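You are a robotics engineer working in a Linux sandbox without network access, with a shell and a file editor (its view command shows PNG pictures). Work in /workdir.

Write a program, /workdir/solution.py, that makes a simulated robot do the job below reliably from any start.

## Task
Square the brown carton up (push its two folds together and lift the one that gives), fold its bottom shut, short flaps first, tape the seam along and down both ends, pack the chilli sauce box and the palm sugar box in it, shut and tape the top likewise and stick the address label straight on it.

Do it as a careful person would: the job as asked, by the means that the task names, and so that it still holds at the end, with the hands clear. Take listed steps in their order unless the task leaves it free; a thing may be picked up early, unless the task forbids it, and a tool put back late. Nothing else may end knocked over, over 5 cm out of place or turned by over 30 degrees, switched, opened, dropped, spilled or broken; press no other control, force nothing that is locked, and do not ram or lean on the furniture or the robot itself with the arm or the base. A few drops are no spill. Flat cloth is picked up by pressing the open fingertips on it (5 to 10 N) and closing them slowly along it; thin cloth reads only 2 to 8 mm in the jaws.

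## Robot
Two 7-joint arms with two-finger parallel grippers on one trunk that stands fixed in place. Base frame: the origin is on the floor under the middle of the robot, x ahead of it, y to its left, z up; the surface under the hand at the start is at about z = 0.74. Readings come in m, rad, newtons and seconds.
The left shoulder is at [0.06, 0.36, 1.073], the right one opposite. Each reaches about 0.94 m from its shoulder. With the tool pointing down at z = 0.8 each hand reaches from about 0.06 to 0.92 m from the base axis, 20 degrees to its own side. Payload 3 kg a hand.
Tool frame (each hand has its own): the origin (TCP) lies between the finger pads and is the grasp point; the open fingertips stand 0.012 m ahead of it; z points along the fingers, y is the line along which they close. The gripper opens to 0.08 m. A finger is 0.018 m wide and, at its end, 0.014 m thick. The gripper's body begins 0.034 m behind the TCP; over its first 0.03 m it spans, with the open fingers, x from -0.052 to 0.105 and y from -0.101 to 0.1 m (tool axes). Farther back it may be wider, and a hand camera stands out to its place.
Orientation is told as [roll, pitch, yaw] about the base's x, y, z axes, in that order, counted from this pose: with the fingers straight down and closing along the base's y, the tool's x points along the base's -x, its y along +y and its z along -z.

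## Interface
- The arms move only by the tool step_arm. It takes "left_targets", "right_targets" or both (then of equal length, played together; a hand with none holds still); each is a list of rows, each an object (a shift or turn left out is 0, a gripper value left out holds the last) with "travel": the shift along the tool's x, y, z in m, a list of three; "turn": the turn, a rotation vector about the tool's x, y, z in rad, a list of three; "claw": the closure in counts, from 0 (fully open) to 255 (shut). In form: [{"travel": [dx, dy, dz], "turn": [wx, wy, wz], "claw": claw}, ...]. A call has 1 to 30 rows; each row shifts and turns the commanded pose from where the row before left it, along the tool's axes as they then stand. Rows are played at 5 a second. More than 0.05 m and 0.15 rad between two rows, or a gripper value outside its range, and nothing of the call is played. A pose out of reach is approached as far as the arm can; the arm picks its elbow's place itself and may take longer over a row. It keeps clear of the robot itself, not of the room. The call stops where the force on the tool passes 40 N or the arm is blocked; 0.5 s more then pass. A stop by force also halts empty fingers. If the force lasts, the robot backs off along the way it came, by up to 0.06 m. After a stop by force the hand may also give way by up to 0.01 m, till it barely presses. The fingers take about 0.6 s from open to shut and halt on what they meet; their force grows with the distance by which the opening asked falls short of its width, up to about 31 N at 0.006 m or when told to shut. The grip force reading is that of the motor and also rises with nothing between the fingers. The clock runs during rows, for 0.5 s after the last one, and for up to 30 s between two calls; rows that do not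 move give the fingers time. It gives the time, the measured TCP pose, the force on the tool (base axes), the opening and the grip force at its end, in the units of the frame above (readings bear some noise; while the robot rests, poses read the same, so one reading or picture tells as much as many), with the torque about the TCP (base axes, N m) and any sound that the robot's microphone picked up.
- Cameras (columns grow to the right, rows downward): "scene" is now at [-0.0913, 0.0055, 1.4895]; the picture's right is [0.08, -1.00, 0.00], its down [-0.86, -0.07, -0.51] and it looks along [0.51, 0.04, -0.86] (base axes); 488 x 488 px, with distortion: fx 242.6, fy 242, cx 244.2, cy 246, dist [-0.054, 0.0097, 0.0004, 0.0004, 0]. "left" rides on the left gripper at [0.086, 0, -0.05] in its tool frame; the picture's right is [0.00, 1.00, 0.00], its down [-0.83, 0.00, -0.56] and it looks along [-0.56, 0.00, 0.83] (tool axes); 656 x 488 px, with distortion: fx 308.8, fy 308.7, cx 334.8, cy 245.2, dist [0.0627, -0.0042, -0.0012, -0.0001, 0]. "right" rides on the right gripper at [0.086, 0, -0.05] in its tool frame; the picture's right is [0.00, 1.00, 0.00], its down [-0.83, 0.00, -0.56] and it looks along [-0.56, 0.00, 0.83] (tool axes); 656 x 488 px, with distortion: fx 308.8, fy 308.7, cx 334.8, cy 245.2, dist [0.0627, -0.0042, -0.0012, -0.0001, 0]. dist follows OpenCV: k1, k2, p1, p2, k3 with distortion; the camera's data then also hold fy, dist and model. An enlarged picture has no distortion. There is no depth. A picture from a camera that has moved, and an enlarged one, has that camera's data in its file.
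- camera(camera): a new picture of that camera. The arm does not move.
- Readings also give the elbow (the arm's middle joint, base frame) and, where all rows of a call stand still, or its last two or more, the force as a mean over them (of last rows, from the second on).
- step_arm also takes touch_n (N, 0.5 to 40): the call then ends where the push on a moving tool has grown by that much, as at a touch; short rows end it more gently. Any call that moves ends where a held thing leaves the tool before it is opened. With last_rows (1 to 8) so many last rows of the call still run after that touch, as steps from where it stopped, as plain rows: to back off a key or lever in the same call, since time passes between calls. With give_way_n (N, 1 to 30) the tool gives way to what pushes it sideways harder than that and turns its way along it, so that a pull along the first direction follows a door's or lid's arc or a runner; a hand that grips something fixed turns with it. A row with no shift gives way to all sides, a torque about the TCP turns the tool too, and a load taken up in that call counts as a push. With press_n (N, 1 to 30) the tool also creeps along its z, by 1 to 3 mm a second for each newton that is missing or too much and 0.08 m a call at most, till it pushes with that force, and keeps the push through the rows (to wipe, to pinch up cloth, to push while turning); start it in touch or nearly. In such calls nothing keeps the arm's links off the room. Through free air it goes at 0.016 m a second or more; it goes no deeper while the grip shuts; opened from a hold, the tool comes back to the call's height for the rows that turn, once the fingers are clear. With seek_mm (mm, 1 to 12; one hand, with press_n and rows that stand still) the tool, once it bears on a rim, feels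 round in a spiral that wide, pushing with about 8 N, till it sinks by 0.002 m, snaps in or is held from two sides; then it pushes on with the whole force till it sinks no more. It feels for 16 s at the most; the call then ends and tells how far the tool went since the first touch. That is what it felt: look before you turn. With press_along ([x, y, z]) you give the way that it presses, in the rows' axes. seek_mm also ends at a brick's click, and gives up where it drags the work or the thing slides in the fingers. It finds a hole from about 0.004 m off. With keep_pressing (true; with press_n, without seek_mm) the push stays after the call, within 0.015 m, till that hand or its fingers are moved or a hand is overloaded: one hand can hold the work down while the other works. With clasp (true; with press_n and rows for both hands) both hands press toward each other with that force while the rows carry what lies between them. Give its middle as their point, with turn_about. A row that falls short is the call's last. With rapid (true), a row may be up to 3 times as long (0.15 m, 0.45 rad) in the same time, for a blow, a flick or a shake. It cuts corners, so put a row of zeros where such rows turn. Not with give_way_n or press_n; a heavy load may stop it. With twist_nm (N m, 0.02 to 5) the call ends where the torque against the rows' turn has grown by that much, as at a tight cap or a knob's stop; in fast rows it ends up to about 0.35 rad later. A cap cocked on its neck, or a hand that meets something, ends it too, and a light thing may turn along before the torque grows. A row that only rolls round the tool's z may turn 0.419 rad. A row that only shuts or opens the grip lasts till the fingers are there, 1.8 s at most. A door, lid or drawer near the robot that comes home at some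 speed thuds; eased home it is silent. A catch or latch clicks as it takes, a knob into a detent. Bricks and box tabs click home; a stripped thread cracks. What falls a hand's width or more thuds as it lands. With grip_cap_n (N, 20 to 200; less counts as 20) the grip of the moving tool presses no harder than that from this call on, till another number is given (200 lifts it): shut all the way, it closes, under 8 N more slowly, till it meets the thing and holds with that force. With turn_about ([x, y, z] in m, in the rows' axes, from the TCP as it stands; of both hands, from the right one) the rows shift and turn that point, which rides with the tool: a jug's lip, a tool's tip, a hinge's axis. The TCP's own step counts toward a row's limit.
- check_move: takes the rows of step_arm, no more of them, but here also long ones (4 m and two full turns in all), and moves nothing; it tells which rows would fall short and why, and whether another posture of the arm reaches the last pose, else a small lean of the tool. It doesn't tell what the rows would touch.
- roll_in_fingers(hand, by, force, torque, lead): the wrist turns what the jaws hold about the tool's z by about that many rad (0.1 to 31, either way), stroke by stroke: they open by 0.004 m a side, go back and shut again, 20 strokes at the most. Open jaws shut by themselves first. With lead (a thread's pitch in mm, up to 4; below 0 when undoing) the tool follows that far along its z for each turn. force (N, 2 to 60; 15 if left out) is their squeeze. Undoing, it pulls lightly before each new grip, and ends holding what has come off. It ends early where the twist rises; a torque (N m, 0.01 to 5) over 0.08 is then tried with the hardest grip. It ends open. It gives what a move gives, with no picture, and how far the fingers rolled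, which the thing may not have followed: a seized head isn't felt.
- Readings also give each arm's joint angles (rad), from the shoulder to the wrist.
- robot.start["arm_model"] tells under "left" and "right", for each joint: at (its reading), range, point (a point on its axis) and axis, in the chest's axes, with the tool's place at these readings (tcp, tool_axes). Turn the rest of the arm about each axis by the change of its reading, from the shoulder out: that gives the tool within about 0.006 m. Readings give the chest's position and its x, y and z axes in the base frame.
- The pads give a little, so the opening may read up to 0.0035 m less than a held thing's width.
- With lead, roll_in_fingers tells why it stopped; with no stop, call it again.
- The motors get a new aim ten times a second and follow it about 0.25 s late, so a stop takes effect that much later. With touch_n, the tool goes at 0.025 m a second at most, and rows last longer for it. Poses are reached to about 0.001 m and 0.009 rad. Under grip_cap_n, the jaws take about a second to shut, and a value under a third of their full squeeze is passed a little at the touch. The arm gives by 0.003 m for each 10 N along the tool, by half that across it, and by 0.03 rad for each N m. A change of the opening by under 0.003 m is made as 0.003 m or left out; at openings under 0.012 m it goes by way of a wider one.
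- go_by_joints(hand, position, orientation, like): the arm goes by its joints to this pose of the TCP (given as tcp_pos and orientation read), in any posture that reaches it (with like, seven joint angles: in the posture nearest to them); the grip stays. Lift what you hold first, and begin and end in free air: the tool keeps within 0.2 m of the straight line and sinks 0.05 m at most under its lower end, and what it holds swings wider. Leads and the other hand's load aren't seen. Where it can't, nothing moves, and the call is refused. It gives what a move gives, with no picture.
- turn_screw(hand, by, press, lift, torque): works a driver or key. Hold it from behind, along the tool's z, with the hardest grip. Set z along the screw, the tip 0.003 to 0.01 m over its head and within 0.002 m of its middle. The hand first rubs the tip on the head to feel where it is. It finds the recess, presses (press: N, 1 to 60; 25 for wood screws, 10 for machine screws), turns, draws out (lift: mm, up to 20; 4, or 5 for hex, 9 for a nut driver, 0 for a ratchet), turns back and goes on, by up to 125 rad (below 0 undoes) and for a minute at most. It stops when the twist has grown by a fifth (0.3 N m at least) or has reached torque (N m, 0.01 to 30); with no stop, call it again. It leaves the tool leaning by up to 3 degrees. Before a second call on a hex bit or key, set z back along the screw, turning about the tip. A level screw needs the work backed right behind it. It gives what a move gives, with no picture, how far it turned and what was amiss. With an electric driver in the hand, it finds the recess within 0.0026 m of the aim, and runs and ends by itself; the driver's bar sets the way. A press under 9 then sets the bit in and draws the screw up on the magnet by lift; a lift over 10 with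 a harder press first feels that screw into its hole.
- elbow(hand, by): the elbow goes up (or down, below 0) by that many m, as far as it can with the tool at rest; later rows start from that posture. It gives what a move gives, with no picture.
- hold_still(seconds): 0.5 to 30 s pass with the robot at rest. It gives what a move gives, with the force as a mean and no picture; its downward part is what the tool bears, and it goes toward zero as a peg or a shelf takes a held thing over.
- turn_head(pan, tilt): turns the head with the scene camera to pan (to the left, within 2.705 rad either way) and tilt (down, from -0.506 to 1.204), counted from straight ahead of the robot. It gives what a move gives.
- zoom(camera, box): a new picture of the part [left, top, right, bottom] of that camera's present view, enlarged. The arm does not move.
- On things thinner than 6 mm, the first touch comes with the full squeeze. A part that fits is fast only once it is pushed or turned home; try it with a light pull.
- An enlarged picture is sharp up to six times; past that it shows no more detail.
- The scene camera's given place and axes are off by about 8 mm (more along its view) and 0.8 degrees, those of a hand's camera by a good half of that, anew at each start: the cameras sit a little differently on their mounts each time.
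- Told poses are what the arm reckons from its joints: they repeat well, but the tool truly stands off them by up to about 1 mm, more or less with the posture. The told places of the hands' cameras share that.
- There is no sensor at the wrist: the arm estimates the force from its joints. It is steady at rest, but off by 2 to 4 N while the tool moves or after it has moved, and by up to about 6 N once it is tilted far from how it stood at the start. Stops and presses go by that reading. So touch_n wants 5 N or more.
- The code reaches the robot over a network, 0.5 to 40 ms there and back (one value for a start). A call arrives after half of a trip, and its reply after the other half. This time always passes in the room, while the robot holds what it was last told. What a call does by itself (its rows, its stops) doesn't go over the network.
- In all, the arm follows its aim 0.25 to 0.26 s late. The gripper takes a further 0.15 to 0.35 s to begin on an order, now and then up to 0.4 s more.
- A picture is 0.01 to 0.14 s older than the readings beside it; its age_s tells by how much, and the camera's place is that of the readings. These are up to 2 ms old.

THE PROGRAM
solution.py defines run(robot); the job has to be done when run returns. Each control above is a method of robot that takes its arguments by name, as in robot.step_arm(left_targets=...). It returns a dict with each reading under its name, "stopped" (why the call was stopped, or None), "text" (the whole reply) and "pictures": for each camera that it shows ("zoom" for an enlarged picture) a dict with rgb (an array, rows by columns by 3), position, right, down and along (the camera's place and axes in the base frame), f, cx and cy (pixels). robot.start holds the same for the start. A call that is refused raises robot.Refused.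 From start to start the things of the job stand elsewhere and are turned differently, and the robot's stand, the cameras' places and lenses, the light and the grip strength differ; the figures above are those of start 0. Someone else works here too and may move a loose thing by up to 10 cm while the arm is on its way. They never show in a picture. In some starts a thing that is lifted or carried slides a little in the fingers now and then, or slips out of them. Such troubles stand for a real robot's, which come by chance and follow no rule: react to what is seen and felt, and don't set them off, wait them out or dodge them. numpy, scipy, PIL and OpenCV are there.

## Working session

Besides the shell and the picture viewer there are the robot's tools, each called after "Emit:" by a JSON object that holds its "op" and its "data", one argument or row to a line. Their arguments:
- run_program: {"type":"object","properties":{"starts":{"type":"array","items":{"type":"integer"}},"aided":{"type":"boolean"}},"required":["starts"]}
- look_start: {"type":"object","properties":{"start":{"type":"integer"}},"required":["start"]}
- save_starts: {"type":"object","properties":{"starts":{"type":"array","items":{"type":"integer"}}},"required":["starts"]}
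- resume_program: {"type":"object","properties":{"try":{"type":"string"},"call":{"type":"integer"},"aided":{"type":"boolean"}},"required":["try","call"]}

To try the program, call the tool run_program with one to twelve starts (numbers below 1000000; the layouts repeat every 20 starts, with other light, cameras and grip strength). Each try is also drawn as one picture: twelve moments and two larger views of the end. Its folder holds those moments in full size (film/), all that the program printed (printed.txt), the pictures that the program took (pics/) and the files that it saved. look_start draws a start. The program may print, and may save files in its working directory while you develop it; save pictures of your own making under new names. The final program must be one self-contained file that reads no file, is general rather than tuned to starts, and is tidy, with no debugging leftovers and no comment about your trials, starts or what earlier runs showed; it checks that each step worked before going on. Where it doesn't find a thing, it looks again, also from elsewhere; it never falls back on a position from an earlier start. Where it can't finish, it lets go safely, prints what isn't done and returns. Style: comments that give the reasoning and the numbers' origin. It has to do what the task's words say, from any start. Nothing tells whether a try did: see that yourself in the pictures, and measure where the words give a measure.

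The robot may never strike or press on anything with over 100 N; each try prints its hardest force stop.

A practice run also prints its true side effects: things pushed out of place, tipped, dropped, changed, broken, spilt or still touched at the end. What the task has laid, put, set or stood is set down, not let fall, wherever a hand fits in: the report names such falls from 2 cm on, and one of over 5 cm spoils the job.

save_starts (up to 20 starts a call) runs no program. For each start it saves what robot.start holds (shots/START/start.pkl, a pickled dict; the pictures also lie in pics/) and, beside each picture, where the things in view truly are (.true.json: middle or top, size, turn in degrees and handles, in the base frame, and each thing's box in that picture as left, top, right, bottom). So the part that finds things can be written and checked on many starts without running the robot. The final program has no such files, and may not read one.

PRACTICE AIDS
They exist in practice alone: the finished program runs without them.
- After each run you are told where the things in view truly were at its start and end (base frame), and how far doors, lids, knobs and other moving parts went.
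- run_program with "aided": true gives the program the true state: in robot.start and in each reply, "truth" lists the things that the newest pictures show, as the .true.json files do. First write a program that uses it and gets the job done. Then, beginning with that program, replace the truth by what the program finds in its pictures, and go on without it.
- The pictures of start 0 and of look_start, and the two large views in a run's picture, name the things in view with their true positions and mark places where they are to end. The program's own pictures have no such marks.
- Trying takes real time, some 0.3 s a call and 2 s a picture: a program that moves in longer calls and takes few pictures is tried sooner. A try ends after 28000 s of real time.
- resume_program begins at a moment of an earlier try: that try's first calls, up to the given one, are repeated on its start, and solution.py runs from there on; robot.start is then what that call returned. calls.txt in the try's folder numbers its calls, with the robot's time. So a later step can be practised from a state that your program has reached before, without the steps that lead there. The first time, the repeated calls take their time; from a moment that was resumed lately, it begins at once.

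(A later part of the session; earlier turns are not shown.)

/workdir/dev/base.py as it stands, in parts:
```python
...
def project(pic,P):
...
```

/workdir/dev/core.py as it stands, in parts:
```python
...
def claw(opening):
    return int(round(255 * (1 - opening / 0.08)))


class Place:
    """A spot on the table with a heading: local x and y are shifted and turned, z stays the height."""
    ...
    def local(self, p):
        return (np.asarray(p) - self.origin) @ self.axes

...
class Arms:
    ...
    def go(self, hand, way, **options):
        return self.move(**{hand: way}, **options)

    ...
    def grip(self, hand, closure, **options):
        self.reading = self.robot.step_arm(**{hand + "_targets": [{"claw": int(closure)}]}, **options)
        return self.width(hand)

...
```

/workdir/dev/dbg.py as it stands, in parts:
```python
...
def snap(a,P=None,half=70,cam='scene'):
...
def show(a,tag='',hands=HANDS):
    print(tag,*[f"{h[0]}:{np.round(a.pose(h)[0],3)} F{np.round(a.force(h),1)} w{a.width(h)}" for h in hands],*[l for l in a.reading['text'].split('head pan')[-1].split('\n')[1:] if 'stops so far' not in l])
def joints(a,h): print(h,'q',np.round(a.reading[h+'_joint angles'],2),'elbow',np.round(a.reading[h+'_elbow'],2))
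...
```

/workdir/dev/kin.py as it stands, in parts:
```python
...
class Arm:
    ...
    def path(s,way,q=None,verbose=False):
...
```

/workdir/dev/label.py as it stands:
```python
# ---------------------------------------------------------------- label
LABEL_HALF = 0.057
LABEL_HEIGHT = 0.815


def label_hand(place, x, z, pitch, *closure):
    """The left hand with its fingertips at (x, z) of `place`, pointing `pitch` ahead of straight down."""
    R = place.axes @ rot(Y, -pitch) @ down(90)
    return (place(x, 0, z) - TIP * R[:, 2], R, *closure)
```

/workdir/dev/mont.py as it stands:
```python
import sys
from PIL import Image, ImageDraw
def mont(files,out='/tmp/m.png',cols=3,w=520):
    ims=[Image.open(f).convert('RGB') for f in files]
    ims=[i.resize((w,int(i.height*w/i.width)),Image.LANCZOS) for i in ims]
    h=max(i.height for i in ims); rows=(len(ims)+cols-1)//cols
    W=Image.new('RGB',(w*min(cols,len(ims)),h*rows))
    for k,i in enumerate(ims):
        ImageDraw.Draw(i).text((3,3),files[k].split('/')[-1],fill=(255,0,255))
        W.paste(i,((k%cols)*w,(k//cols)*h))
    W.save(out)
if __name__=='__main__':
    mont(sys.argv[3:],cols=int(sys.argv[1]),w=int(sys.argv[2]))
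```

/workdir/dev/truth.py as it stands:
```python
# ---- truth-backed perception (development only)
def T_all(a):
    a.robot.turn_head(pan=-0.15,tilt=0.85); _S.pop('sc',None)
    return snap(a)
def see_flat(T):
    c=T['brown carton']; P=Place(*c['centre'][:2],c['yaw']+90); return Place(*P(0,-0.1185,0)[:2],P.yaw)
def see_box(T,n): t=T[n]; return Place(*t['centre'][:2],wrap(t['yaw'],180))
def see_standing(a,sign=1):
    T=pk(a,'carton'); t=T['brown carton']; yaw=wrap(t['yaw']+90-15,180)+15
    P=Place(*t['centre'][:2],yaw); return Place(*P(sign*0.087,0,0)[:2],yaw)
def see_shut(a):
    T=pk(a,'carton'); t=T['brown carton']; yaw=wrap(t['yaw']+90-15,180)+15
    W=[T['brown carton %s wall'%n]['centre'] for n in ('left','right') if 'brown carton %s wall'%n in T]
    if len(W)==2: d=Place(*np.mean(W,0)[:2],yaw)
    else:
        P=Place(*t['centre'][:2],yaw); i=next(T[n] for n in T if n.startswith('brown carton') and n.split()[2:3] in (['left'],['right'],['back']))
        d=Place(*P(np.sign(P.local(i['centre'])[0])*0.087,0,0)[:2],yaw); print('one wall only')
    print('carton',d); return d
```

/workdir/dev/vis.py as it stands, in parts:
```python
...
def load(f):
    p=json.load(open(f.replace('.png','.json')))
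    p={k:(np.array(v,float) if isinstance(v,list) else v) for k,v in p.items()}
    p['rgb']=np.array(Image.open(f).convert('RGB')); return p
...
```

Emit:
{"op": "resume_program", "data": {
  "try": "071_start21",
  "call": 305,
  "aided": true
}}

```text
start 21: the program ran to its end; ended at 533 s after 18 calls; force stops 0; side effects: kit label is still touched; picture: runs/074_start21/film.png
truly, at the start (base frame, m): brown carton middle [0.568, -0.043, 0.742], turned -82.0 degrees; chilli sauce box middle [0.486, 0.154, 0.775], turned 1.0 degrees; brown carton inside top [0.524, -0.049, 0.828], turned -82.0 degrees; palm sugar box middle [0.529, 0.325, 0.765], turned 56.0 degrees; address label middle [0.673, 0.227, 0.815], turned -98.0 degrees; label feeder middle [0.699, 0.223, 0.777], turned -98.0 degrees; brown carton back wall middle [0.592, -0.211, 0.752], turned to 178.0 degrees (shut 90.0, open 0.0); brown carton back top flap middle [0.685, -0.198, 0.752], turned to 0.0 degrees (shut 90.0, open 0.0); brown carton front top flap middle [0.661, -0.029, 0.742], turned to 0.0 degrees (shut 90.0, open 0.0); brown carton left wall middle [0.564, -0.008, 0.749], turned to 2.0 degrees (shut 90.0, open 0.0); brown carton left top flap middle [0.653, 0.005, 0.749], turned to 0.0 degrees (shut 90.0, open 0.0); brown carton back bottom flap middle [0.499, -0.224, 0.752], turned to 0.0 degrees (shut 90.0, open 0.0); leaflet middle [0.899, -0.094, 0.873], turned -103.0 degrees; brown carton front bottom flap middle [0.476, -0.056, 0.742], turned to 0.0 degrees (shut 90.0, open 0.0); brown carton left bottom flap middle [0.474, -0.02, 0.749], turned to 0.0 degrees (shut 90.0, open 0.0); jar lid middle [0.615, 0.67, 0.755], turned -90.0 degrees
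truly, at the end (base frame, m): brown carton middle [0.455, -0.104, 0.792], turned 103.0 degrees; address label middle [0.709, 0.222, 0.934], turned -98.0 degrees; label feeder middle [0.698, 0.223, 0.777], turned -98.0 degrees; brown carton right top flap middle [0.523, -0.004, 0.839], turned to 89.8 degrees (shut 90.0, open 0.0); brown carton right wall middle [0.511, 0.037, 0.792], turned to 87.7 degrees (shut 90.0, open 0.0); brown carton back top flap middle [0.581, -0.068, 0.843], turned to 90.1 degrees (shut 90.0, open 0.0); brown carton back wall middle [0.623, -0.058, 0.792], turned to 92.3 degrees (shut 90.0, open 0.0); leaflet middle [0.899, -0.094, 0.873], turned -103.0 degrees; brown carton front top flap middle [0.497, -0.094, 0.843], turned to 90.1 degrees (shut 90.0, open 0.0); red tape gun middle [0.699, -0.486, 0.769], turned 22.0 degrees; brown carton left top flap middle [0.555, -0.158, 0.839], turned to 89.8 degrees (shut 90.0, open 0.0); brown carton left wall middle [0.567, -0.2, 0.792], turned to 87.7 degrees (shut 90.0, open 0.0)
truly, parts that move: brown carton back wall turns from 90 (shut) to 0 (open) degrees: 178 at the start, 92.3 to 178 on the way, 92.3 at the end; brown carton back top flap turns from 90 (shut) to 0 (open) degrees: 0 at the start, 0 to 90.1 on the way, 90.1 at the end; brown carton front top flap turns from 90 (shut) to 0 (open) degrees: 0 at the start, 0 to 90.1 on the way, 90.1 at the end; brown carton left wall turns from 90 (shut) to 0 (open) degrees: 2 at the start, 2 to 87.7 on the way, 87.7 at the end; brown carton left top flap turns from 90 (shut) to 0 (open) degrees: 0 at the start, 0 to 89.8 on the way, 89.8 at the end; brown carton back bottom flap turns from 90 (shut) to 0 (open) degrees: 0 at the start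, 0 to 0 on the way, 0 at the end; brown carton front bottom flap turns from 90 (shut) to 0 (open) degrees: 0 at the start, 0 to 0 on the way, 0 at the end; brown carton left bottom flap turns from 90 (shut) to 0 (open) degrees: 0 at the start, 0 to 0 on the way, 0 at the end
SPY 1 go_by_joints None ['stops so far: 1, the hardest at 40 N'] [('run', 615), ('job', 625), ('swing', 161)]
left q [ 1.82  0.49 -1.4   2.46  2.41  0.21 -0.3 ] elbow [0.1  0.18 1.35]
before l:[0.605 0.236 0.824] F[ 1.3 -2.2 -2.1] w0.036
left q [ 1.42  0.89 -1.02  2.25  2.58  0.44 -0.23] elbow [0.17 0.1  1.24]
    [0.673, 0.227, 0.815] -98.0 0 [0.814, 0.816]
in l:[0.626 0.233 0.824] F[ 0.1 -1.3 -1.1] w0.036
left q [ 1.36  0.91 -1.    2.18  2.54  0.42 -0.2 ] elbow [0.18 0.1  1.23]
    [0.673, 0.227, 0.815] -98.0 0 [0.814, 0.816]
shut l:[0.625 0.233 0.833] F[-3.5  0.1 13.1] w0.0038
left q [ 1.38  0.89 -1.02  2.2   2.54  0.42 -0.21] elbow [0.18 0.1  1.24]
    [0.676, 0.227, 0.825] -98.0 0 [0.815, 0.834]
up 20 l:[0.634 0.232 0.846] F[ 1.9 -2.2 -2.1] w0.0005
left q [ 1.21  0.72 -0.85  2.15  2.04  0.26  0.1 ] elbow [0.21 0.15 1.27]
    [0.68, 0.226, 0.832] -98.0 3 [0.815, 0.848]
up 50 l:[0.659 0.229 0.877] F[ 1.  -2.1 -3.5] w0.0005
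left q [ 1.22  0.7  -0.96  2.12  1.16  0.48  0.87] elbow [0.21 0.16 1.29]
    [0.698, 0.224, 0.848] -98.0 36 [0.815, 0.88]
up 90 l:[0.701 0.223 0.917] F[-0.7 -1.6 -2.2] w0.0005
left q [ 1.14  0.77 -1.05  1.88  0.9   0.83  1.1 ] elbow [0.23 0.16 1.27]
    [0.72, 0.221, 0.868] -98.0 74 [0.815, 0.921]
up 160 l:[0.701 0.223 0.988] F[ 1.5 -2.1 -0.8] w0.0005
left q [ 1.22  0.67 -1.16  1.86  0.78  0.92  1.17] elbow [0.21 0.18 1.3 ]
    [0.709, 0.222, 0.934] -98.0 82 [0.878, 0.991]
```

```bash
cd /workdir; rm -f /tmp/m.png; python3 dev/mont.py 3 480 $(ls runs/074_start21/pics/*.png | tail -9)
```

```text
(no output)
```

View /tmp/m.png

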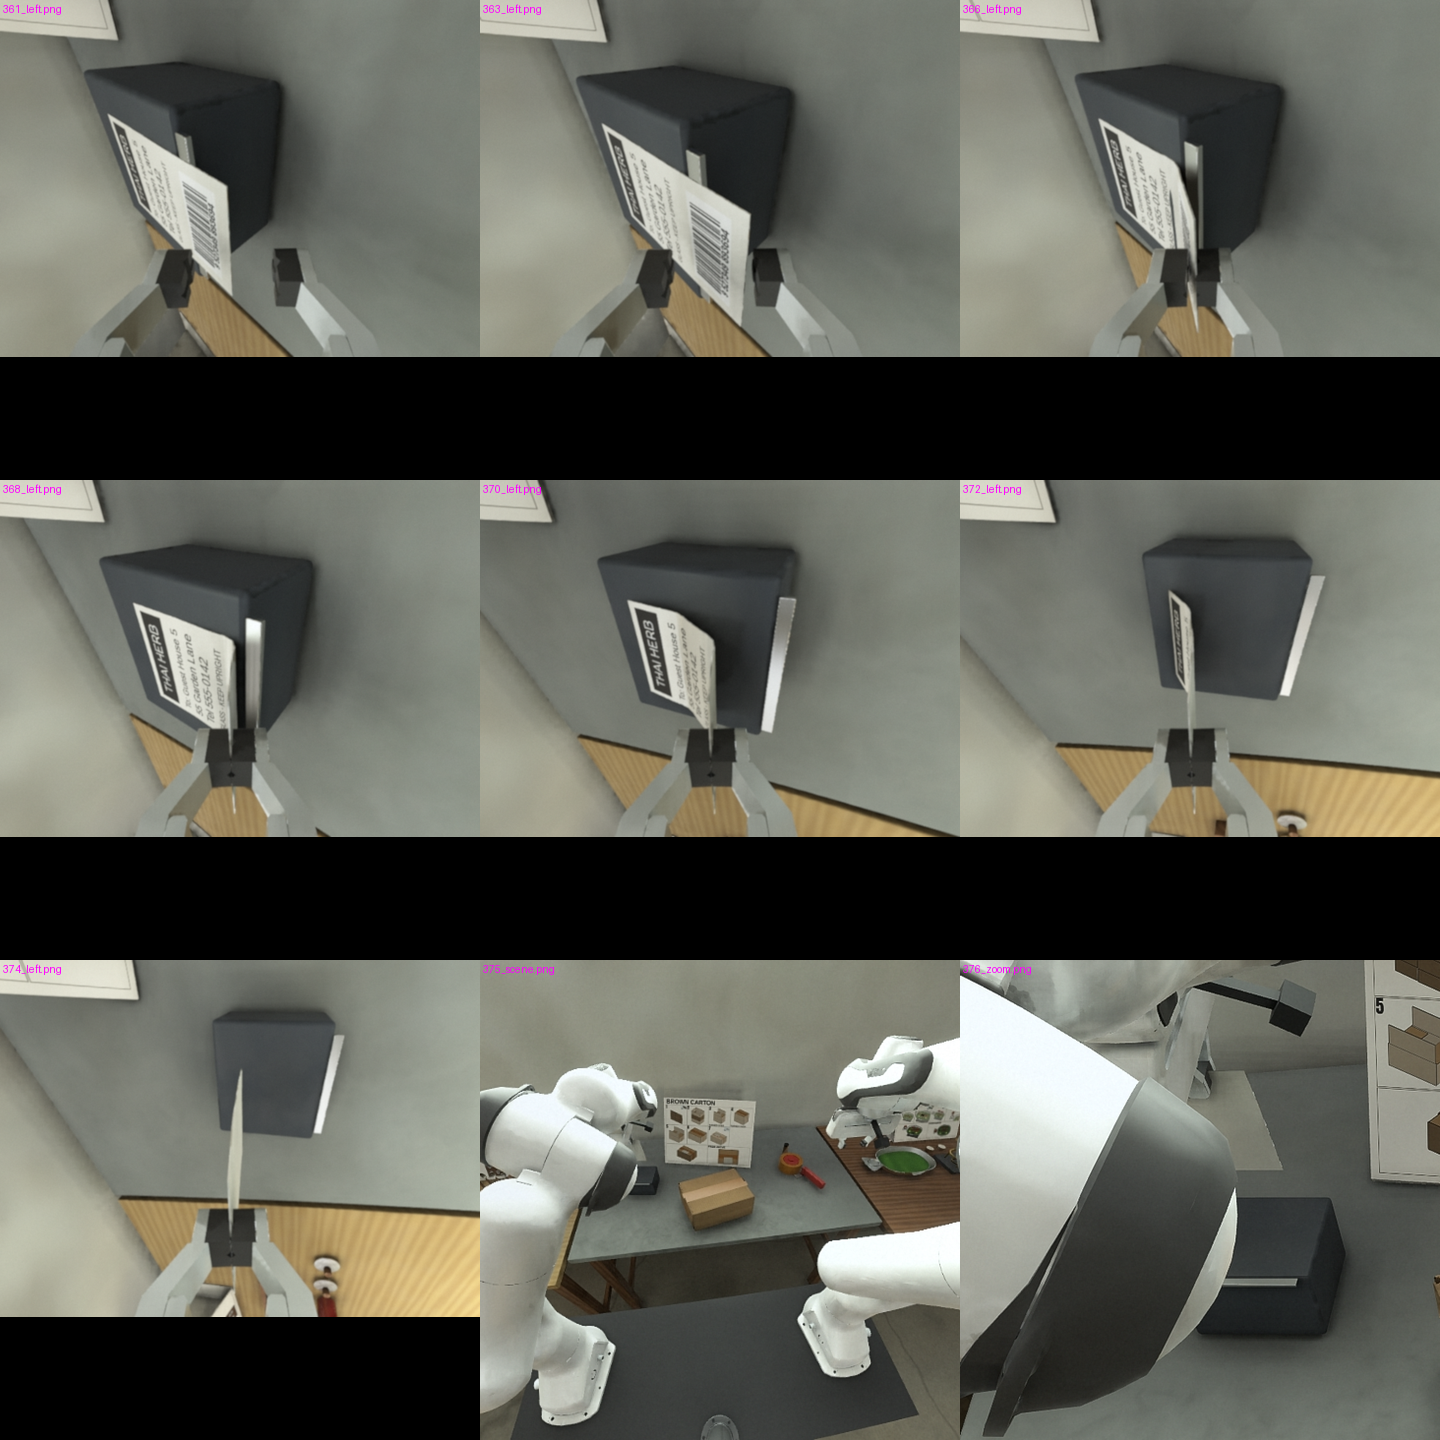

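```bash
cd /workdir/dev; tail -1 ../runs/074_start21/calls.txt; cat > /tmp/x.py <<'EOF'
def lk(a,tag):
    show(a,tag,['left']); T=snap(a,cam='left'); t=T.get('address label',{}); print('   ',np.round(P.local(t.get('centre')),4),t.get('yaw'),t.get('tilt'),t.get('foot_top_z'))
c=Place(0.539,-0.0815,13); P=Place(*c(0.045,0,0)[:2],c.yaw-90); top=0.845
def job(a):
    a.go('left',[label_hand(P,-0.05,1.0,20),label_hand(P,0.002,top+0.09,35)]); lk(a,'over'); joints(a,'left')
    a.go('left',label_hand(P,0.002,top+0.076,35),step=0.004); lk(a,'touch')
    a.go('left',label_hand(P,-0.012,top+0.06,35),step=0.004); lk(a,'60')
    a.go('left',label_hand(P,-0.024,top+0.04,35),step=0.004); lk(a,'40')
    a.go('left',label_hand(P,-0.0305,top+0.0164,35),step=0.004); lk(a,'16')
    a.go('left',label_hand(P,-0.0305,top+0.0134,35),step=0.004); lk(a,'13')
    a.grip('left',claw(0.014)); lk(a,'opened')
    a.go('left',label_hand(P,-0.05,top+0.025,35),step=0.004); lk(a,'back')
    a.go('left',label_hand(P,-0.08,top+0.04,35),step=0.004); lk(a,'back2')
EOF
./mk.sh core.py dbg.py truth.py boxes.py carton.py flaps.py gun.py label.py /tmp/r.py /tmp/x.py
```

```text
323 533.3 s zoom
635 /workdir/solution.py
```

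Emit:
{"op": "resume_program", "data": {
  "try": "074_start21",
  "call": 323,
  "aided": true
}}

```text
start 21: the program ran to its end; ended at 549 s after 18 calls; force stops 0; side effects: none; picture: runs/075_start21/film.png
truly, at the start (base frame, m): brown carton middle [0.568, -0.043, 0.742], turned -82.0 degrees; chilli sauce box middle [0.486, 0.154, 0.775], turned 1.0 degrees; brown carton inside top [0.524, -0.049, 0.828], turned -82.0 degrees; palm sugar box middle [0.529, 0.325, 0.765], turned 56.0 degrees; address label middle [0.673, 0.227, 0.815], turned -98.0 degrees; label feeder middle [0.699, 0.223, 0.777], turned -98.0 degrees; brown carton back wall middle [0.592, -0.211, 0.752], turned to 178.0 degrees (shut 90.0, open 0.0); brown carton back top flap middle [0.685, -0.198, 0.752], turned to 0.0 degrees (shut 90.0, open 0.0); brown carton front top flap middle [0.661, -0.029, 0.742], turned to 0.0 degrees (shut 90.0, open 0.0); brown carton left wall middle [0.564, -0.008, 0.749], turned to 2.0 degrees (shut 90.0, open 0.0); brown carton left top flap middle [0.653, 0.005, 0.749], turned to 0.0 degrees (shut 90.0, open 0.0); brown carton back bottom flap middle [0.499, -0.224, 0.752], turned to 0.0 degrees (shut 90.0, open 0.0); leaflet middle [0.899, -0.094, 0.873], turned -103.0 degrees; brown carton front bottom flap middle [0.476, -0.056, 0.742], turned to 0.0 degrees (shut 90.0, open 0.0); brown carton left bottom flap middle [0.474, -0.02, 0.749], turned to 0.0 degrees (shut 90.0, open 0.0); jar lid middle [0.615, 0.67, 0.755], turned -90.0 degrees
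truly, at the end (base frame, m): brown carton middle [0.455, -0.103, 0.792], turned 103.0 degrees; address label middle [0.583, -0.073, 0.845], turned -167.0 degrees; brown carton right top flap middle [0.522, -0.003, 0.839], turned to 89.7 degrees (shut 90.0, open 0.0); brown carton back top flap middle [0.58, -0.067, 0.843], turned to 90.0 degrees (shut 90.0, open 0.0); brown carton right wall middle [0.511, 0.038, 0.792], turned to 87.7 degrees (shut 90.0, open 0.0); brown carton front top flap middle [0.497, -0.093, 0.843], turned to 90.0 degrees (shut 90.0, open 0.0); brown carton back wall middle [0.622, -0.057, 0.792], turned to 92.3 degrees (shut 90.0, open 0.0); brown carton left top flap middle [0.555, -0.157, 0.839], turned to 89.7 degrees (shut 90.0, open 0.0); brown carton left wall middle [0.567, -0.199, 0.792], turned to 87.7 degrees (shut 90.0, open 0.0); label feeder middle [0.698, 0.223, 0.777], turned -98.0 degrees; leaflet middle [0.899, -0.094, 0.873], turned -103.0 degrees; red tape gun middle [0.699, -0.486, 0.769], turned 22.0 degrees
truly, parts that move: brown carton back wall turns from 90 (shut) to 0 (open) degrees: 178 at the start, 92.3 to 178 on the way, 92.3 at the end; brown carton back top flap turns from 90 (shut) to 0 (open) degrees: 0 at the start, 0 to 90.1 on the way, 90 at the end; brown carton front top flap turns from 90 (shut) to 0 (open) degrees: 0 at the start, 0 to 90.1 on the way, 90 at the end; brown carton left wall turns from 90 (shut) to 0 (open) degrees: 2 at the start, 2 to 87.7 on the way, 87.7 at the end; brown carton left top flap turns from 90 (shut) to 0 (open) degrees: 0 at the start, 0 to 89.8 on the way, 89.7 at the end; brown carton back bottom flap turns from 90 (shut) to 0 (open) degrees: 0 at the start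, 0 to 0 on the way, 0 at the end; brown carton front bottom flap turns from 90 (shut) to 0 (open) degrees: 0 at the start, 0 to 0 on the way, 0 at the end; brown carton left bottom flap turns from 90 (shut) to 0 (open) degrees: 0 at the start, 0 to 0 on the way, 0 at the end
SPY 1 step_arm None ['stops so far: 1, the hardest at 40 N'] [('job', 625), ('go', 173), ('move', 140)]
over l:[ 0.581 -0.066  0.945] F[ 1.1 -1.8 -1.1] w0.0005
    [ 1.91e-02 -1.00e-04  8.98e-01] -167.0 64 [0.847, 0.948]
left q [ 1.28  0.49 -0.68  1.95  1.29  0.66 -0.06] elbow [0.17 0.18 1.32]
touch l:[ 0.581 -0.066  0.931] F[ 0.4 -1.8 -0.2] w0.0005
    [ 2.83e-02 -2.00e-04  8.89e-01] -167.0 52 [0.845, 0.934]
60 l:[ 0.577 -0.053  0.915] F[ 3.1 -1.5 -1. ] w0.0005
    [ 2.10e-02 -6.00e-04  8.81e-01] -167.0 40 [0.845, 0.918]
40 l:[ 0.575 -0.04   0.895] F[ 1.3 -2.5  0.6] w0.0005
    [ 1.28e-02 -7.00e-04  8.71e-01] -167.0 26 [0.845, 0.898]
16 l:[ 0.573 -0.035  0.874] F[ 0.  -1.4  3.4] w0.0005
    [ 0.0096 -0.001   0.861 ] -167.0 0 [0.845, 0.876]
13 l:[ 0.573 -0.034  0.873] F[-2.  -0.5  9.7] w0.0005
    [ 8.7e-03 -8.0e-04  8.6e-01] -167.0 0 [0.845, 0.876]
opened l:[ 0.573 -0.034  0.873] F[ 1.5 -0.5 -1.3] w0.0144
    [ 6.70e-03 -4.00e-04  8.58e-01] -167.0 0 [0.845, 0.872]
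back l:[ 0.569 -0.015  0.88 ] F[ 0.5 -2.  -1.1] w0.0144
    [ 1.60e-03 -2.00e-04  8.45e-01] -167.0 0 [0.845, 0.845]
back2 l:[0.562 0.014 0.895] F[-0.1 -2.8 -0.8] w0.0144
    [ 1.60e-03 -2.00e-04  8.45e-01] -167.0 0 [0.845, 0.845]
```

```bash
cd /workdir; rm -f /tmp/m.png; python3 dev/mont.py 3 480 $(ls runs/075_start21/pics/*.png | tail -9)
```

```text
(no output)
```

View /tmp/m.png

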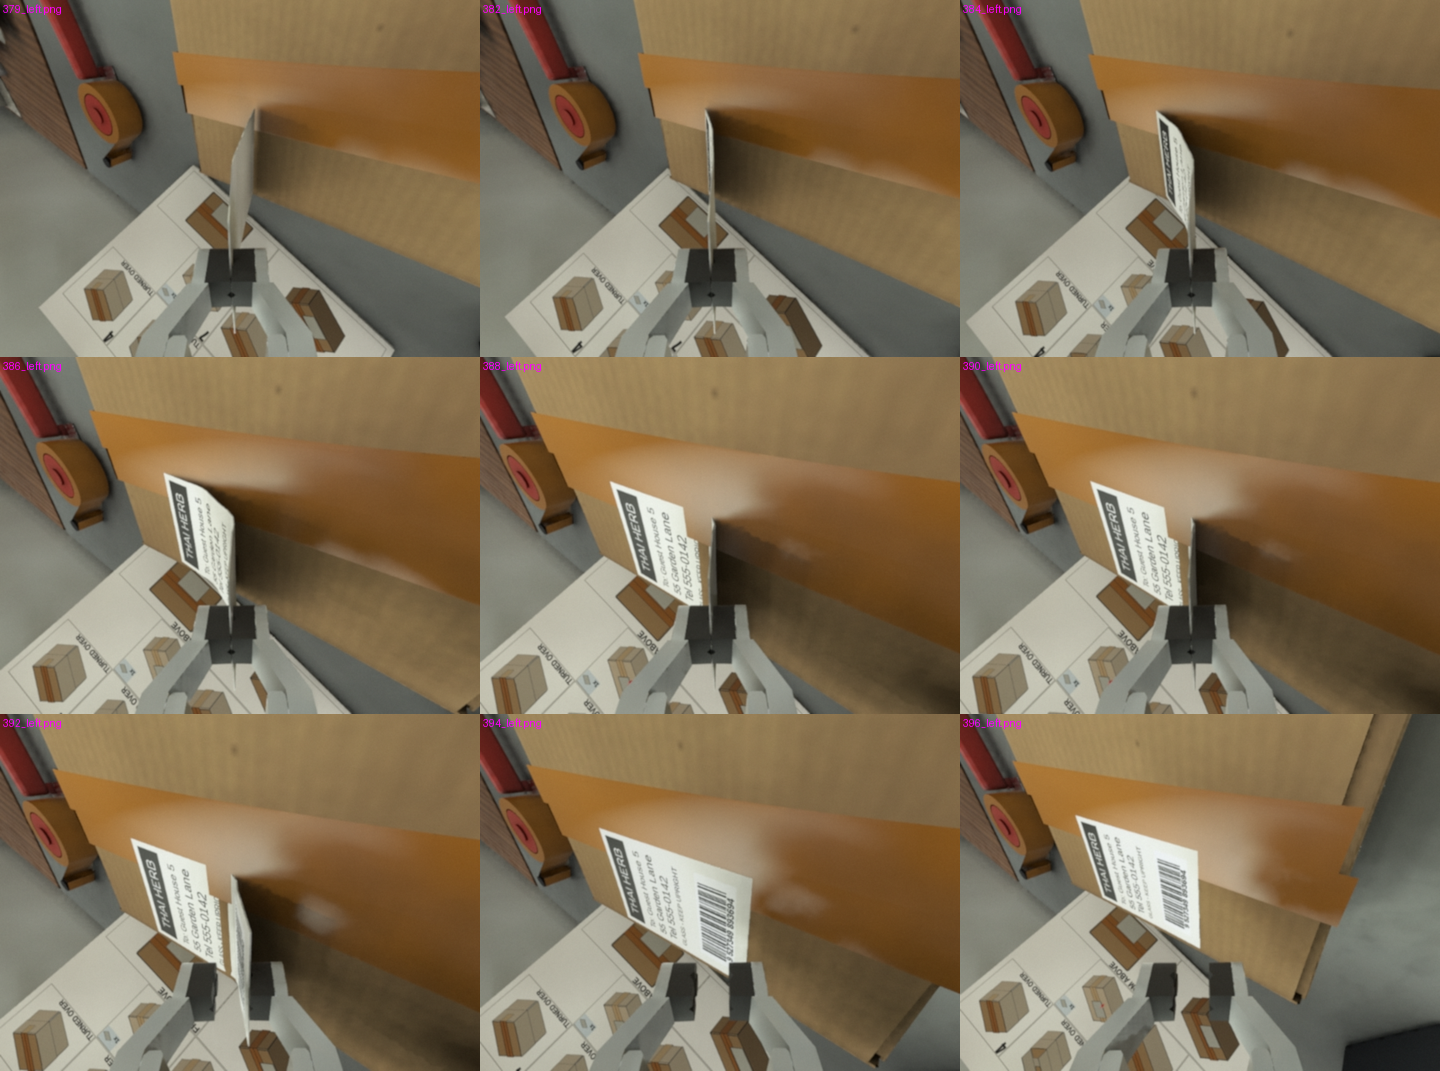

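```bash
cd /workdir; ls shots | tr '\n' ' '; ls shots/0/pics; cat dev/vis.py; rm -f /tmp/m.png; python3 - <<'EOF'
import cv2,numpy as np,glob
ims=[]
for n in range(20):
    f=glob.glob(f'/workdir/shots/{n}/pics/*scene.png')[0]; im=cv2.imread(f)[40:300,60:440].copy(); cv2.putText(im,str(n),(5,20),0,0.7,(255,0,255),2); ims.append(im)
cv2.imwrite('/tmp/m.png',np.vstack([np.hstack(ims[i:i+4]) for i in range(0,20,4)]))
EOF
```

```text
0 1 10 11 12 13 14 15 16 17 18 19 2 3 4 5 6 7 8 9 000_left.json
000_left.png
000_left.true.json
000_right.json
000_right.png
000_right.true.json
000_scene.json
000_scene.png
000_scene.true.json
import numpy as np, cv2, json, sys
from PIL import Image
sys.path.insert(0,'/workdir/dev')
from base import project
def load(f):
    p=json.load(open(f.replace('.png','.json')))
    p={k:(np.array(v,float) if isinstance(v,list) else v) for k,v in p.items()}
    p['rgb']=np.array(Image.open(f).convert('RGB')); return p
def rect(pic,O,U,V,ur,vr,res=0.0005,grid=0.01):
    """image: columns = u, rows = -v"""
    us=np.arange(ur[0],ur[1],res); vs=np.arange(vr[1],vr[0],-res)
    uu,vv=np.meshgrid(us,vs)
    P=np.array(O)+uu.reshape(-1,1)*np.array(U)+vv.reshape(-1,1)*np.array(V)
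    px=project(pic,P).astype(np.float32).reshape(*uu.shape,2)
    im=cv2.remap(pic['rgb'],px[...,0],px[...,1],cv2.INTER_CUBIC)
    if grid:
        ov=im.copy()
        for g in np.arange(np.ceil(ur[0]/grid)*grid,ur[1],grid):
            c=int(round((g-ur[0])/res)); cv2.line(ov,(c,0),(c,im.shape[0]),(0,255,255),1)
        for g in np.arange(np.ceil(vr[0]/grid)*grid,vr[1],grid):
            c=int(round((vr[1]-g)/res)); cv2.line(ov,(0,c),(im.shape[1],c),(0,255,255),1)
        im=cv2.addWeighted(im,.75,ov,.25,0)
        for g in np.arange(np.ceil(ur[0]/grid)*grid,ur[1],grid):
            c=int(round((g-ur[0])/res)); cv2.putText(im,'%d'%round(g*1000),(c-10,12),0,.35,(255,255,0))
        for g in np.arange(np.ceil(vr[0]/grid)*grid,vr[1],grid):
            c=int(round((vr[1]-g)/res)); cv2.putText(im,'%d'%round(g*1000),(0,c+4),0,.35,(255,255,0))
    return im
def ray(pic,uv):
    K=np.array([[pic['f'],0,pic['cx']],[0,pic.get('fy',pic['f']),pic['cy']],[0,0,1]])
    x,y=cv2.undistortPoints(np.array([[uv]],float),K,np.array(pic['dist'] if 'dist' in pic else [0.]*5))[0,0]
    d=pic['right']*x+pic['down']*y+pic['along']; return d/np.linalg.norm(d)
def onz(pic,uv,z):
    d=ray(pic,uv); return pic['position']+d*(z-pic['position'][2])/d[2]
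def tri(*obs):
    A=np.zeros((3,3));b=np.zeros(3)
    for pic,uv in obs:
        d=ray(pic,uv);M=np.eye(3)-np.outer(d,d);A+=M;b+=M@pic['position']
    return np.linalg.solve(A,b)
def save(ims,out='/tmp/m.png',axis=0):
    if axis==0:
        w=max(i.shape[1] for i in ims); ims=[np.pad(i,((0,4),(0,w-i.shape[1]),(0,0))) for i in ims]
    else:
        h=max(i.shape[0] for i in ims); ims=[np.pad(i,((0,h-i.shape[0]),(0,4),(0,0))) for i in ims]
    Image.fromarray(np.concatenate(ims,axis)).save(out)
```

View /tmp/m.png

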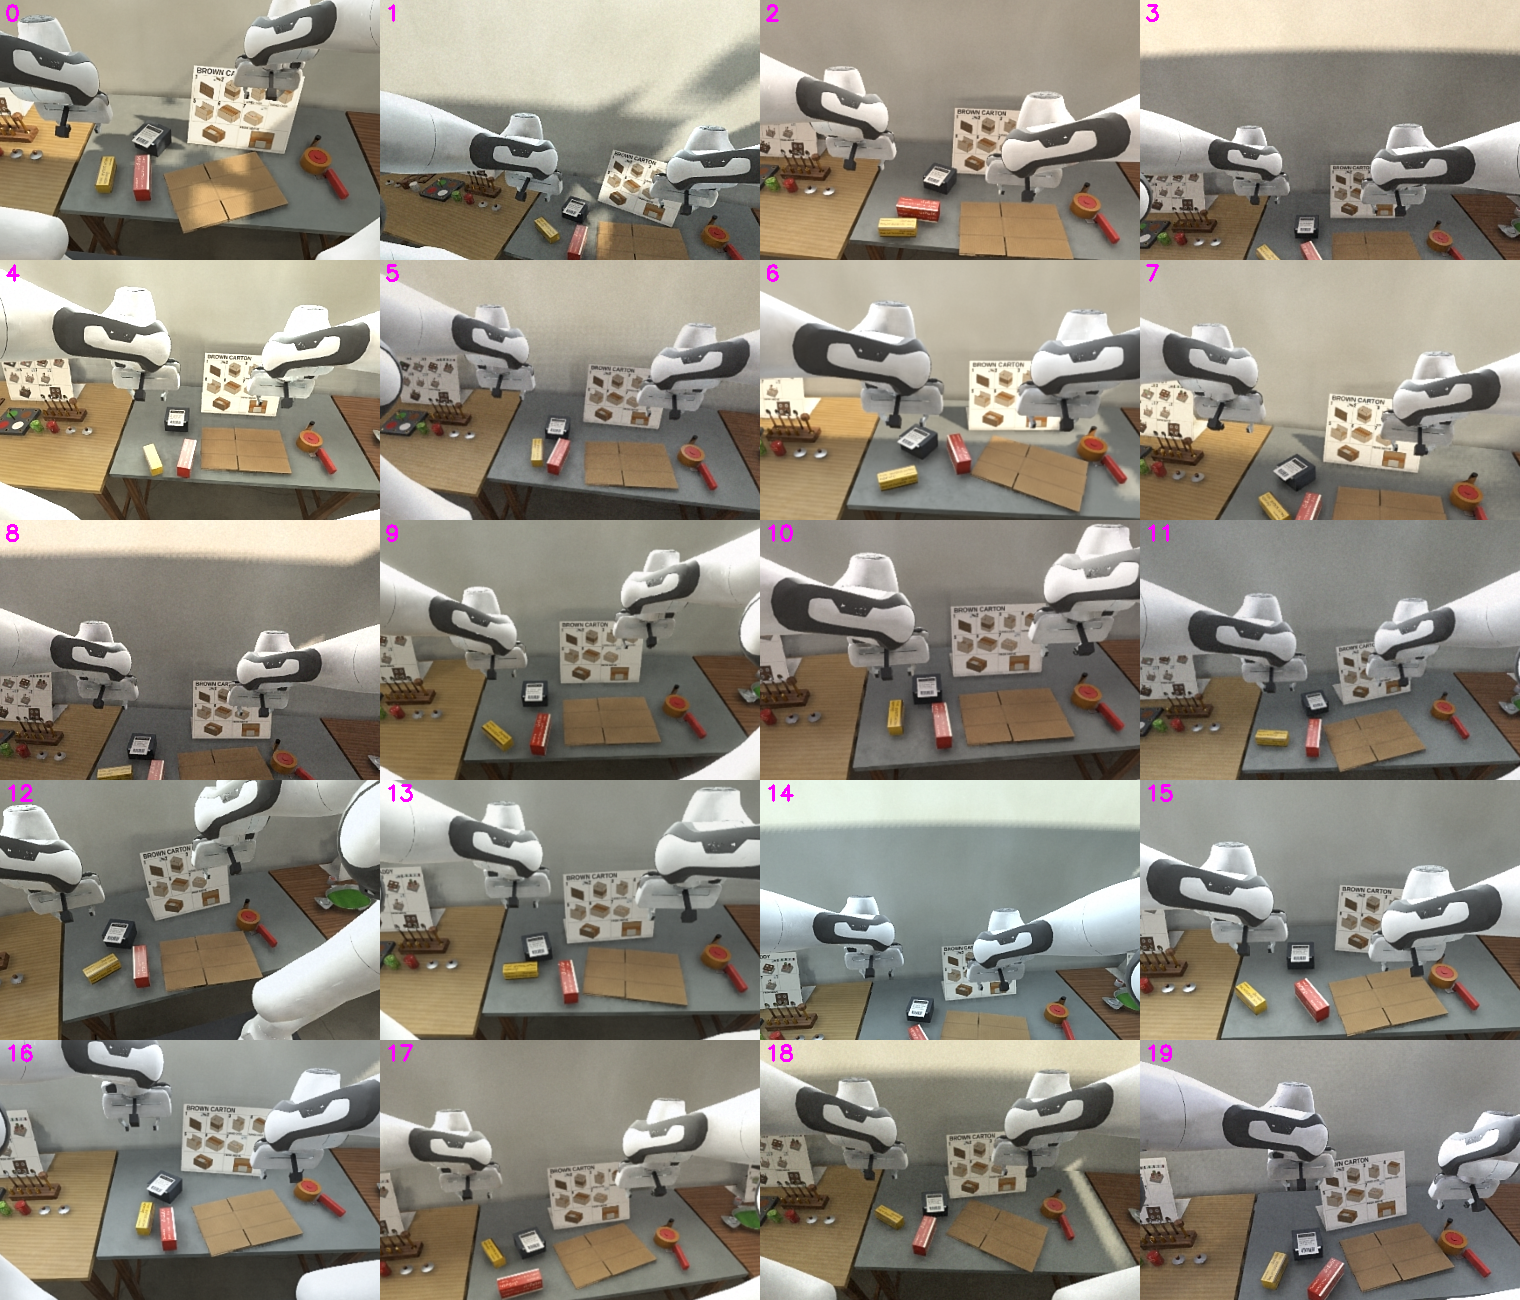

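```bash
cd /workdir; cat runs/074_start21/pics/376_zoom.json | cut -c1-600; echo; cat runs/074_start21/pics/375_scene.json | cut -c1-600; echo; python3 - <<'EOF'
import sys,json,glob,pickle,numpy as np,cv2
sys.path.insert(0,'/workdir/dev')
from vis import *
print(cv2.imread('runs/074_start21/pics/376_zoom.png').shape)
D=pickle.load(open('shots/0/start.pkl','rb')); print([k for k in D if k not in('text',)]); print({k:(v.shape if k=='rgb' else v) for k,v in D['pictures']['scene'].items()})
for n in range(20):
    p=load(f'shots/{n}/pics/000_scene.png'); T={t['name']:t for t in json.load(open(f'shots/{n}/pics/000_scene.true.json'))['things']}
    print(n,p['rgb'].shape[:2],round(p['f']),np.round(p['position'],2),*['%s(%.2f %.2f %d)'%(k.split()[0][:3],*T[k]['centre'][:2],T[k]['yaw']) for k in('brown carton','chilli sauce box','palm sugar box','label feeder','red tape gun','leaflet') if k in T])
EOF
```

```text
{"position": [-0.0798, -0.0126, 1.504], "right": [-0.1492, -0.9888, 0.0], "down": [-0.7427, 0.1121, -0.6602], "along": [0.6528, -0.0985, -0.7511], "f": 1134.3, "cx": 682.6, "cy": 414.0, "age_s": 0.046}

{"position": [-0.0798, -0.0127, 1.504], "right": [-0.1492, -0.9888, 0.0], "down": [-0.7427, 0.1121, -0.6601], "along": [0.6527, -0.0985, -0.7511], "f": 240.7, "cx": 244.2, "cy": 246.0, "fy": 240.1, "dist": [-0.054, 0.0097, 0.0004, 0.0004, 0], "model": "radial", "age_s": 0.049}

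(488, 488, 3)
['stopped', 't', 'left_tcp_pos', 'left_orientation', 'left_contact_force', 'left_ft_torque', 'left_width', 'left_finger_force', 'left_joint angles', 'left_elbow', 'right_tcp_pos', 'right_orientation', 'right_contact_force', 'right_ft_torque', 'right_width', 'right_finger_force', 'right_joint angles', 'right_elbow', 'chest position', 'chest axes', 'head pan, tilt', 'pictures', 'arm_model']
{'position': array([-0.0913,  0.0055,  1.4895]), 'right': array([ 0.0769, -0.997 ,  0.    ]), 'down': array([-0.8568, -0.0661, -0.5113]), 'along': array([ 0.5098,  0.0393, -0.8594]), 'f': 242.6, 'cx': 244.2, 'cy': 246.0, 'fy': 242.0, 'dist': array([-0.054 ,  0.0097,  0.0004,  0.0004,  0.    ]), 'model': 'radial', 'age_s': 0.13, 'rgb': (488, 488, 3)}
0 (488, 488) 243 [-0.09  0.01  1.49] bro(0.43 -0.04 -68) chi(0.46 0.19 8) pal(0.47 0.34 -175) lab(0.67 0.19 -116) red(0.59 -0.51 16) lea(0.78 -0.17 -93)
1 (488, 488) 203 [-0.08  0.03  1.52] bro(0.57 -0.04 -82) chi(0.49 0.15 1) pal(0.53 0.33 56) lab(0.70 0.22 -98) red(0.69 -0.48 22) lea(0.90 -0.09 -103)
2 (488, 488) 251 [-0.08  0.01  1.51] bro(0.58 -0.10 -88) chi(0.61 0.18 -94) pal(0.52 0.25 -85) lab(0.81 0.12 -110)
3 (488, 488) 211 [-0.07  0.    1.52] bro(0.60 -0.14 -90) chi(0.53 0.06 26) pal(0.55 0.26 -136) lab(0.75 0.10 -90)
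4 (488, 488) 207 [-0.08  0.01  1.5 ] bro(0.60 -0.14 -90) chi(0.50 0.04 -7) pal(0.49 0.19 -154) lab(0.75 0.10 -90) red(0.62 -0.57 10)
5 (488, 488) 210 [-0.08  0.01  1.5 ] bro(0.58 -0.12 -85) chi(0.56 0.12 170) pal(0.58 0.23 10) lab(0.75 0.15 -90) red(0.62 -0.52 10)
6 (488, 488) 273 [-0.08  0.01  1.51] bro(0.71 -0.21 -113) chi(0.72 -0.01 -163) pal(0.58 0.21 112) lab(0.78 0.16 -122)
7 (488, 488) 258 [-0.07  0.01  1.52] bro(0.54 -0.05 -89) chi(0.48 0.16 -4) pal(0.49 0.28 49) lab(0.69 0.26 -125) red(0.65 -0.43 4) lea(0.92 -0.05 -90)
8 (488, 488) 220 [-0.07  0.01  1.52] bro(0.57 -0.08 -80) chi(0.49 0.14 1) pal(0.52 0.32 105) lab(0.68 0.23 -90) red(0.62 -0.46 30) lea(0.92 -0.21 -85)
9 (488, 488) 218 [-0.08 -0.    1.5 ] bro(0.56 -0.14 -90) chi(0.46 0.07 -9) pal(0.46 0.25 -133) lab(0.70 0.10 -90) red(0.57 -0.57 10) lea(0.91 -0.23 -90)
10 (488, 488) 254 [-0.08 -0.01  1.5 ] bro(0.60 -0.24 -90) chi(0.55 -0.04 2) pal(0.62 0.13 -1) lab(0.75 0.01 -90)
11 (488, 488) 213 [-0.08 -0.    1.51] bro(0.55 -0.16 -76) chi(0.55 0.03 -5) pal(0.56 0.22 -96) lab(0.79 0.02 -74) lea(0.96 -0.31 -75)
12 (488, 488) 214 [-0.09 -0.02  1.49] bro(0.45 -0.21 -97) chi(0.46 -0.00 173) pal(0.50 0.16 -67) lab(0.67 0.06 -115) red(0.57 -0.56 7) lea(0.86 -0.32 -85)
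13 (488, 488) 231 [-0.08 -0.    1.5 ] bro(0.56 -0.19 -99) chi(0.49 -0.00 8) pal(0.56 0.20 94) lab(0.68 0.14 -77)
14 (488, 488) 210 [-0.07 -0.01  1.52] bro(0.59 -0.18 -105) chi(0.51 0.03 23) pal(0.48 0.19 -138) lab(0.73 0.04 -104)
15 (488, 488) 251 [-0.08 -0.    1.51] bro(0.56 -0.21 -79) chi(0.55 0.01 30) pal(0.58 0.24 -138) lab(0.82 0.05 -90) red(0.64 -0.57 13)
16 (488, 488) 222 [-0.09 -0.    1.49] bro(0.51 -0.20 -77) chi(0.47 0.05 4) pal(0.53 0.14 -6) lab(0.71 0.06 -123) red(0.65 -0.63 28)
17 (488, 488) 223 [-0.08 -0.01  1.51] bro(0.57 -0.23 -76) chi(0.45 0.07 100) pal(0.64 0.18 26) lab(0.67 0.01 -73) red(0.57 -0.65 -8)
18 (488, 488) 206 [-0.09  0.    1.49] bro(0.56 -0.17 -118) chi(0.46 0.09 -13) pal(0.57 0.27 -123) lab(0.65 0.06 -83) red(0.62 -0.54 2) lea(0.87 -0.21 -80)
19 (488, 488) 234 [-0.08 -0.01  1.5 ] bro(0.52 -0.26 -78) chi(0.40 -0.05 -36) pal(0.47 0.14 -18) lab(0.58 0.02 -86) red(0.52 -0.62 13) lea(0.83 -0.26 -77)
```

```bash
cd /workdir; python3 - <<'EOF'
import sys,json,glob,pickle,numpy as np,cv2
sys.path.insert(0,'/workdir/dev')
from vis import *
import matplotlib; matplotlib.use('Agg')
EOF
python3 - <<'EOF'
import sys,json,glob,pickle,numpy as np,cv2
sys.path.insert(0,'/workdir/dev')
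from vis import *
from base import project
img=np.full((900,1200,3),255,np.uint8)
col={'brown carton':(40,90,140),'chilli sauce box':(0,0,255),'palm sugar box':(0,200,200),'red tape gun':(255,0,255),'label feeder':(0,0,0),'table':(0,160,0)}
def xy(a,b): return (int(200+a*400),int(700-b*400))
for g in np.arange(-0.5,2.6,0.25): cv2.line(img,xy(g,-0.5),xy(g,1.75),(220,220,220),1); cv2.putText(img,'%.2f'%g,xy(g,-0.45),0,0.4,(0,0,0)); cv2.line(img,xy(-0.5,g),xy(2.5,g),(220,220,220),1); cv2.putText(img,'%.2f'%g,xy(-0.48,g),0,0.4,(0,0,0))
rng=np.random.default_rng(0)
for n in range(20):
    p=load(f'/workdir/shots/{n}/pics/000_scene.png'); T={t['name']:t for t in json.load(open(f'/workdir/shots/{n}/pics/000_scene.true.json'))['things']}
    L=np.log(cv2.GaussianBlur(p['rgb'].astype(np.float32),(0,0),0.6)+4); a=L[...,0]-L[...,1]; b=L[...,1]-L[...,2]
    P=np.c_[rng.uniform(0.48,0.72,600),rng.uniform(-0.7,0.25,600),np.full(600,0.74)]; u=project(p,P).astype(int).clip(0,487)
    A,B=a[u[:,1],u[:,0]],b[u[:,1],u[:,0]]; k=(A+B)<np.percentile(A+B,55); a0,b0=np.median(A[k]),np.median(B[k])
    print(n,'%.2f %.2f'%(a0,b0),end='; ')
    for i in range(150): cv2.circle(img,xy(A[k][i]-a0,B[k][i]-b0),1,col['table'],-1)
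    for name,c in col.items():
        if name not in T: continue
        l,t,r,bo=[int(v) for v in T[name]['box']] if 'box' in T[name] else [0]*4
        A,B=a[t:bo,l:r].ravel()-a0,b[t:bo,l:r].ravel()-b0
        k=np.flatnonzero((A+B>0.25)|(name=='label feeder'))
        for i in rng.choice(k,min(len(k),120)): cv2.circle(img,xy(A[i],B[i]),1,c,-1)
cv2.imwrite('/tmp/m.png',img); print(T['brown carton'])
EOF
```

```text
0 -0.01 0.08; 1 -0.03 0.05; 2 0.03 0.07; 3 0.01 0.04; 4 0.00 0.10; 5 0.01 0.03; 6 -0.03 0.02; 7 0.01 0.06; 8 0.03 0.05; 9 -0.01 0.07; 10 0.03 0.03; 11 -0.02 0.01; 12 -0.03 0.03; 13 -0.03 0.04; 14 -0.12 -0.02; 15 -0.04 0.02; 16 -0.05 -0.00; 17 0.01 0.08; 18 -0.02 0.08; 19 -0.02 -0.04; {'name': 'brown carton', 'centre': [0.515, -0.264, 0.742], 'size': [0.24, 0.101, 0.004], 'yaw': -78.0, 'tilt': 0, 'foot_top_z': [0.74, 0.743]}Traceback (most recent call last):
  File "<stdin>", line 4, in <module>
ModuleNotFoundError: No module named 'matplotlib'
```

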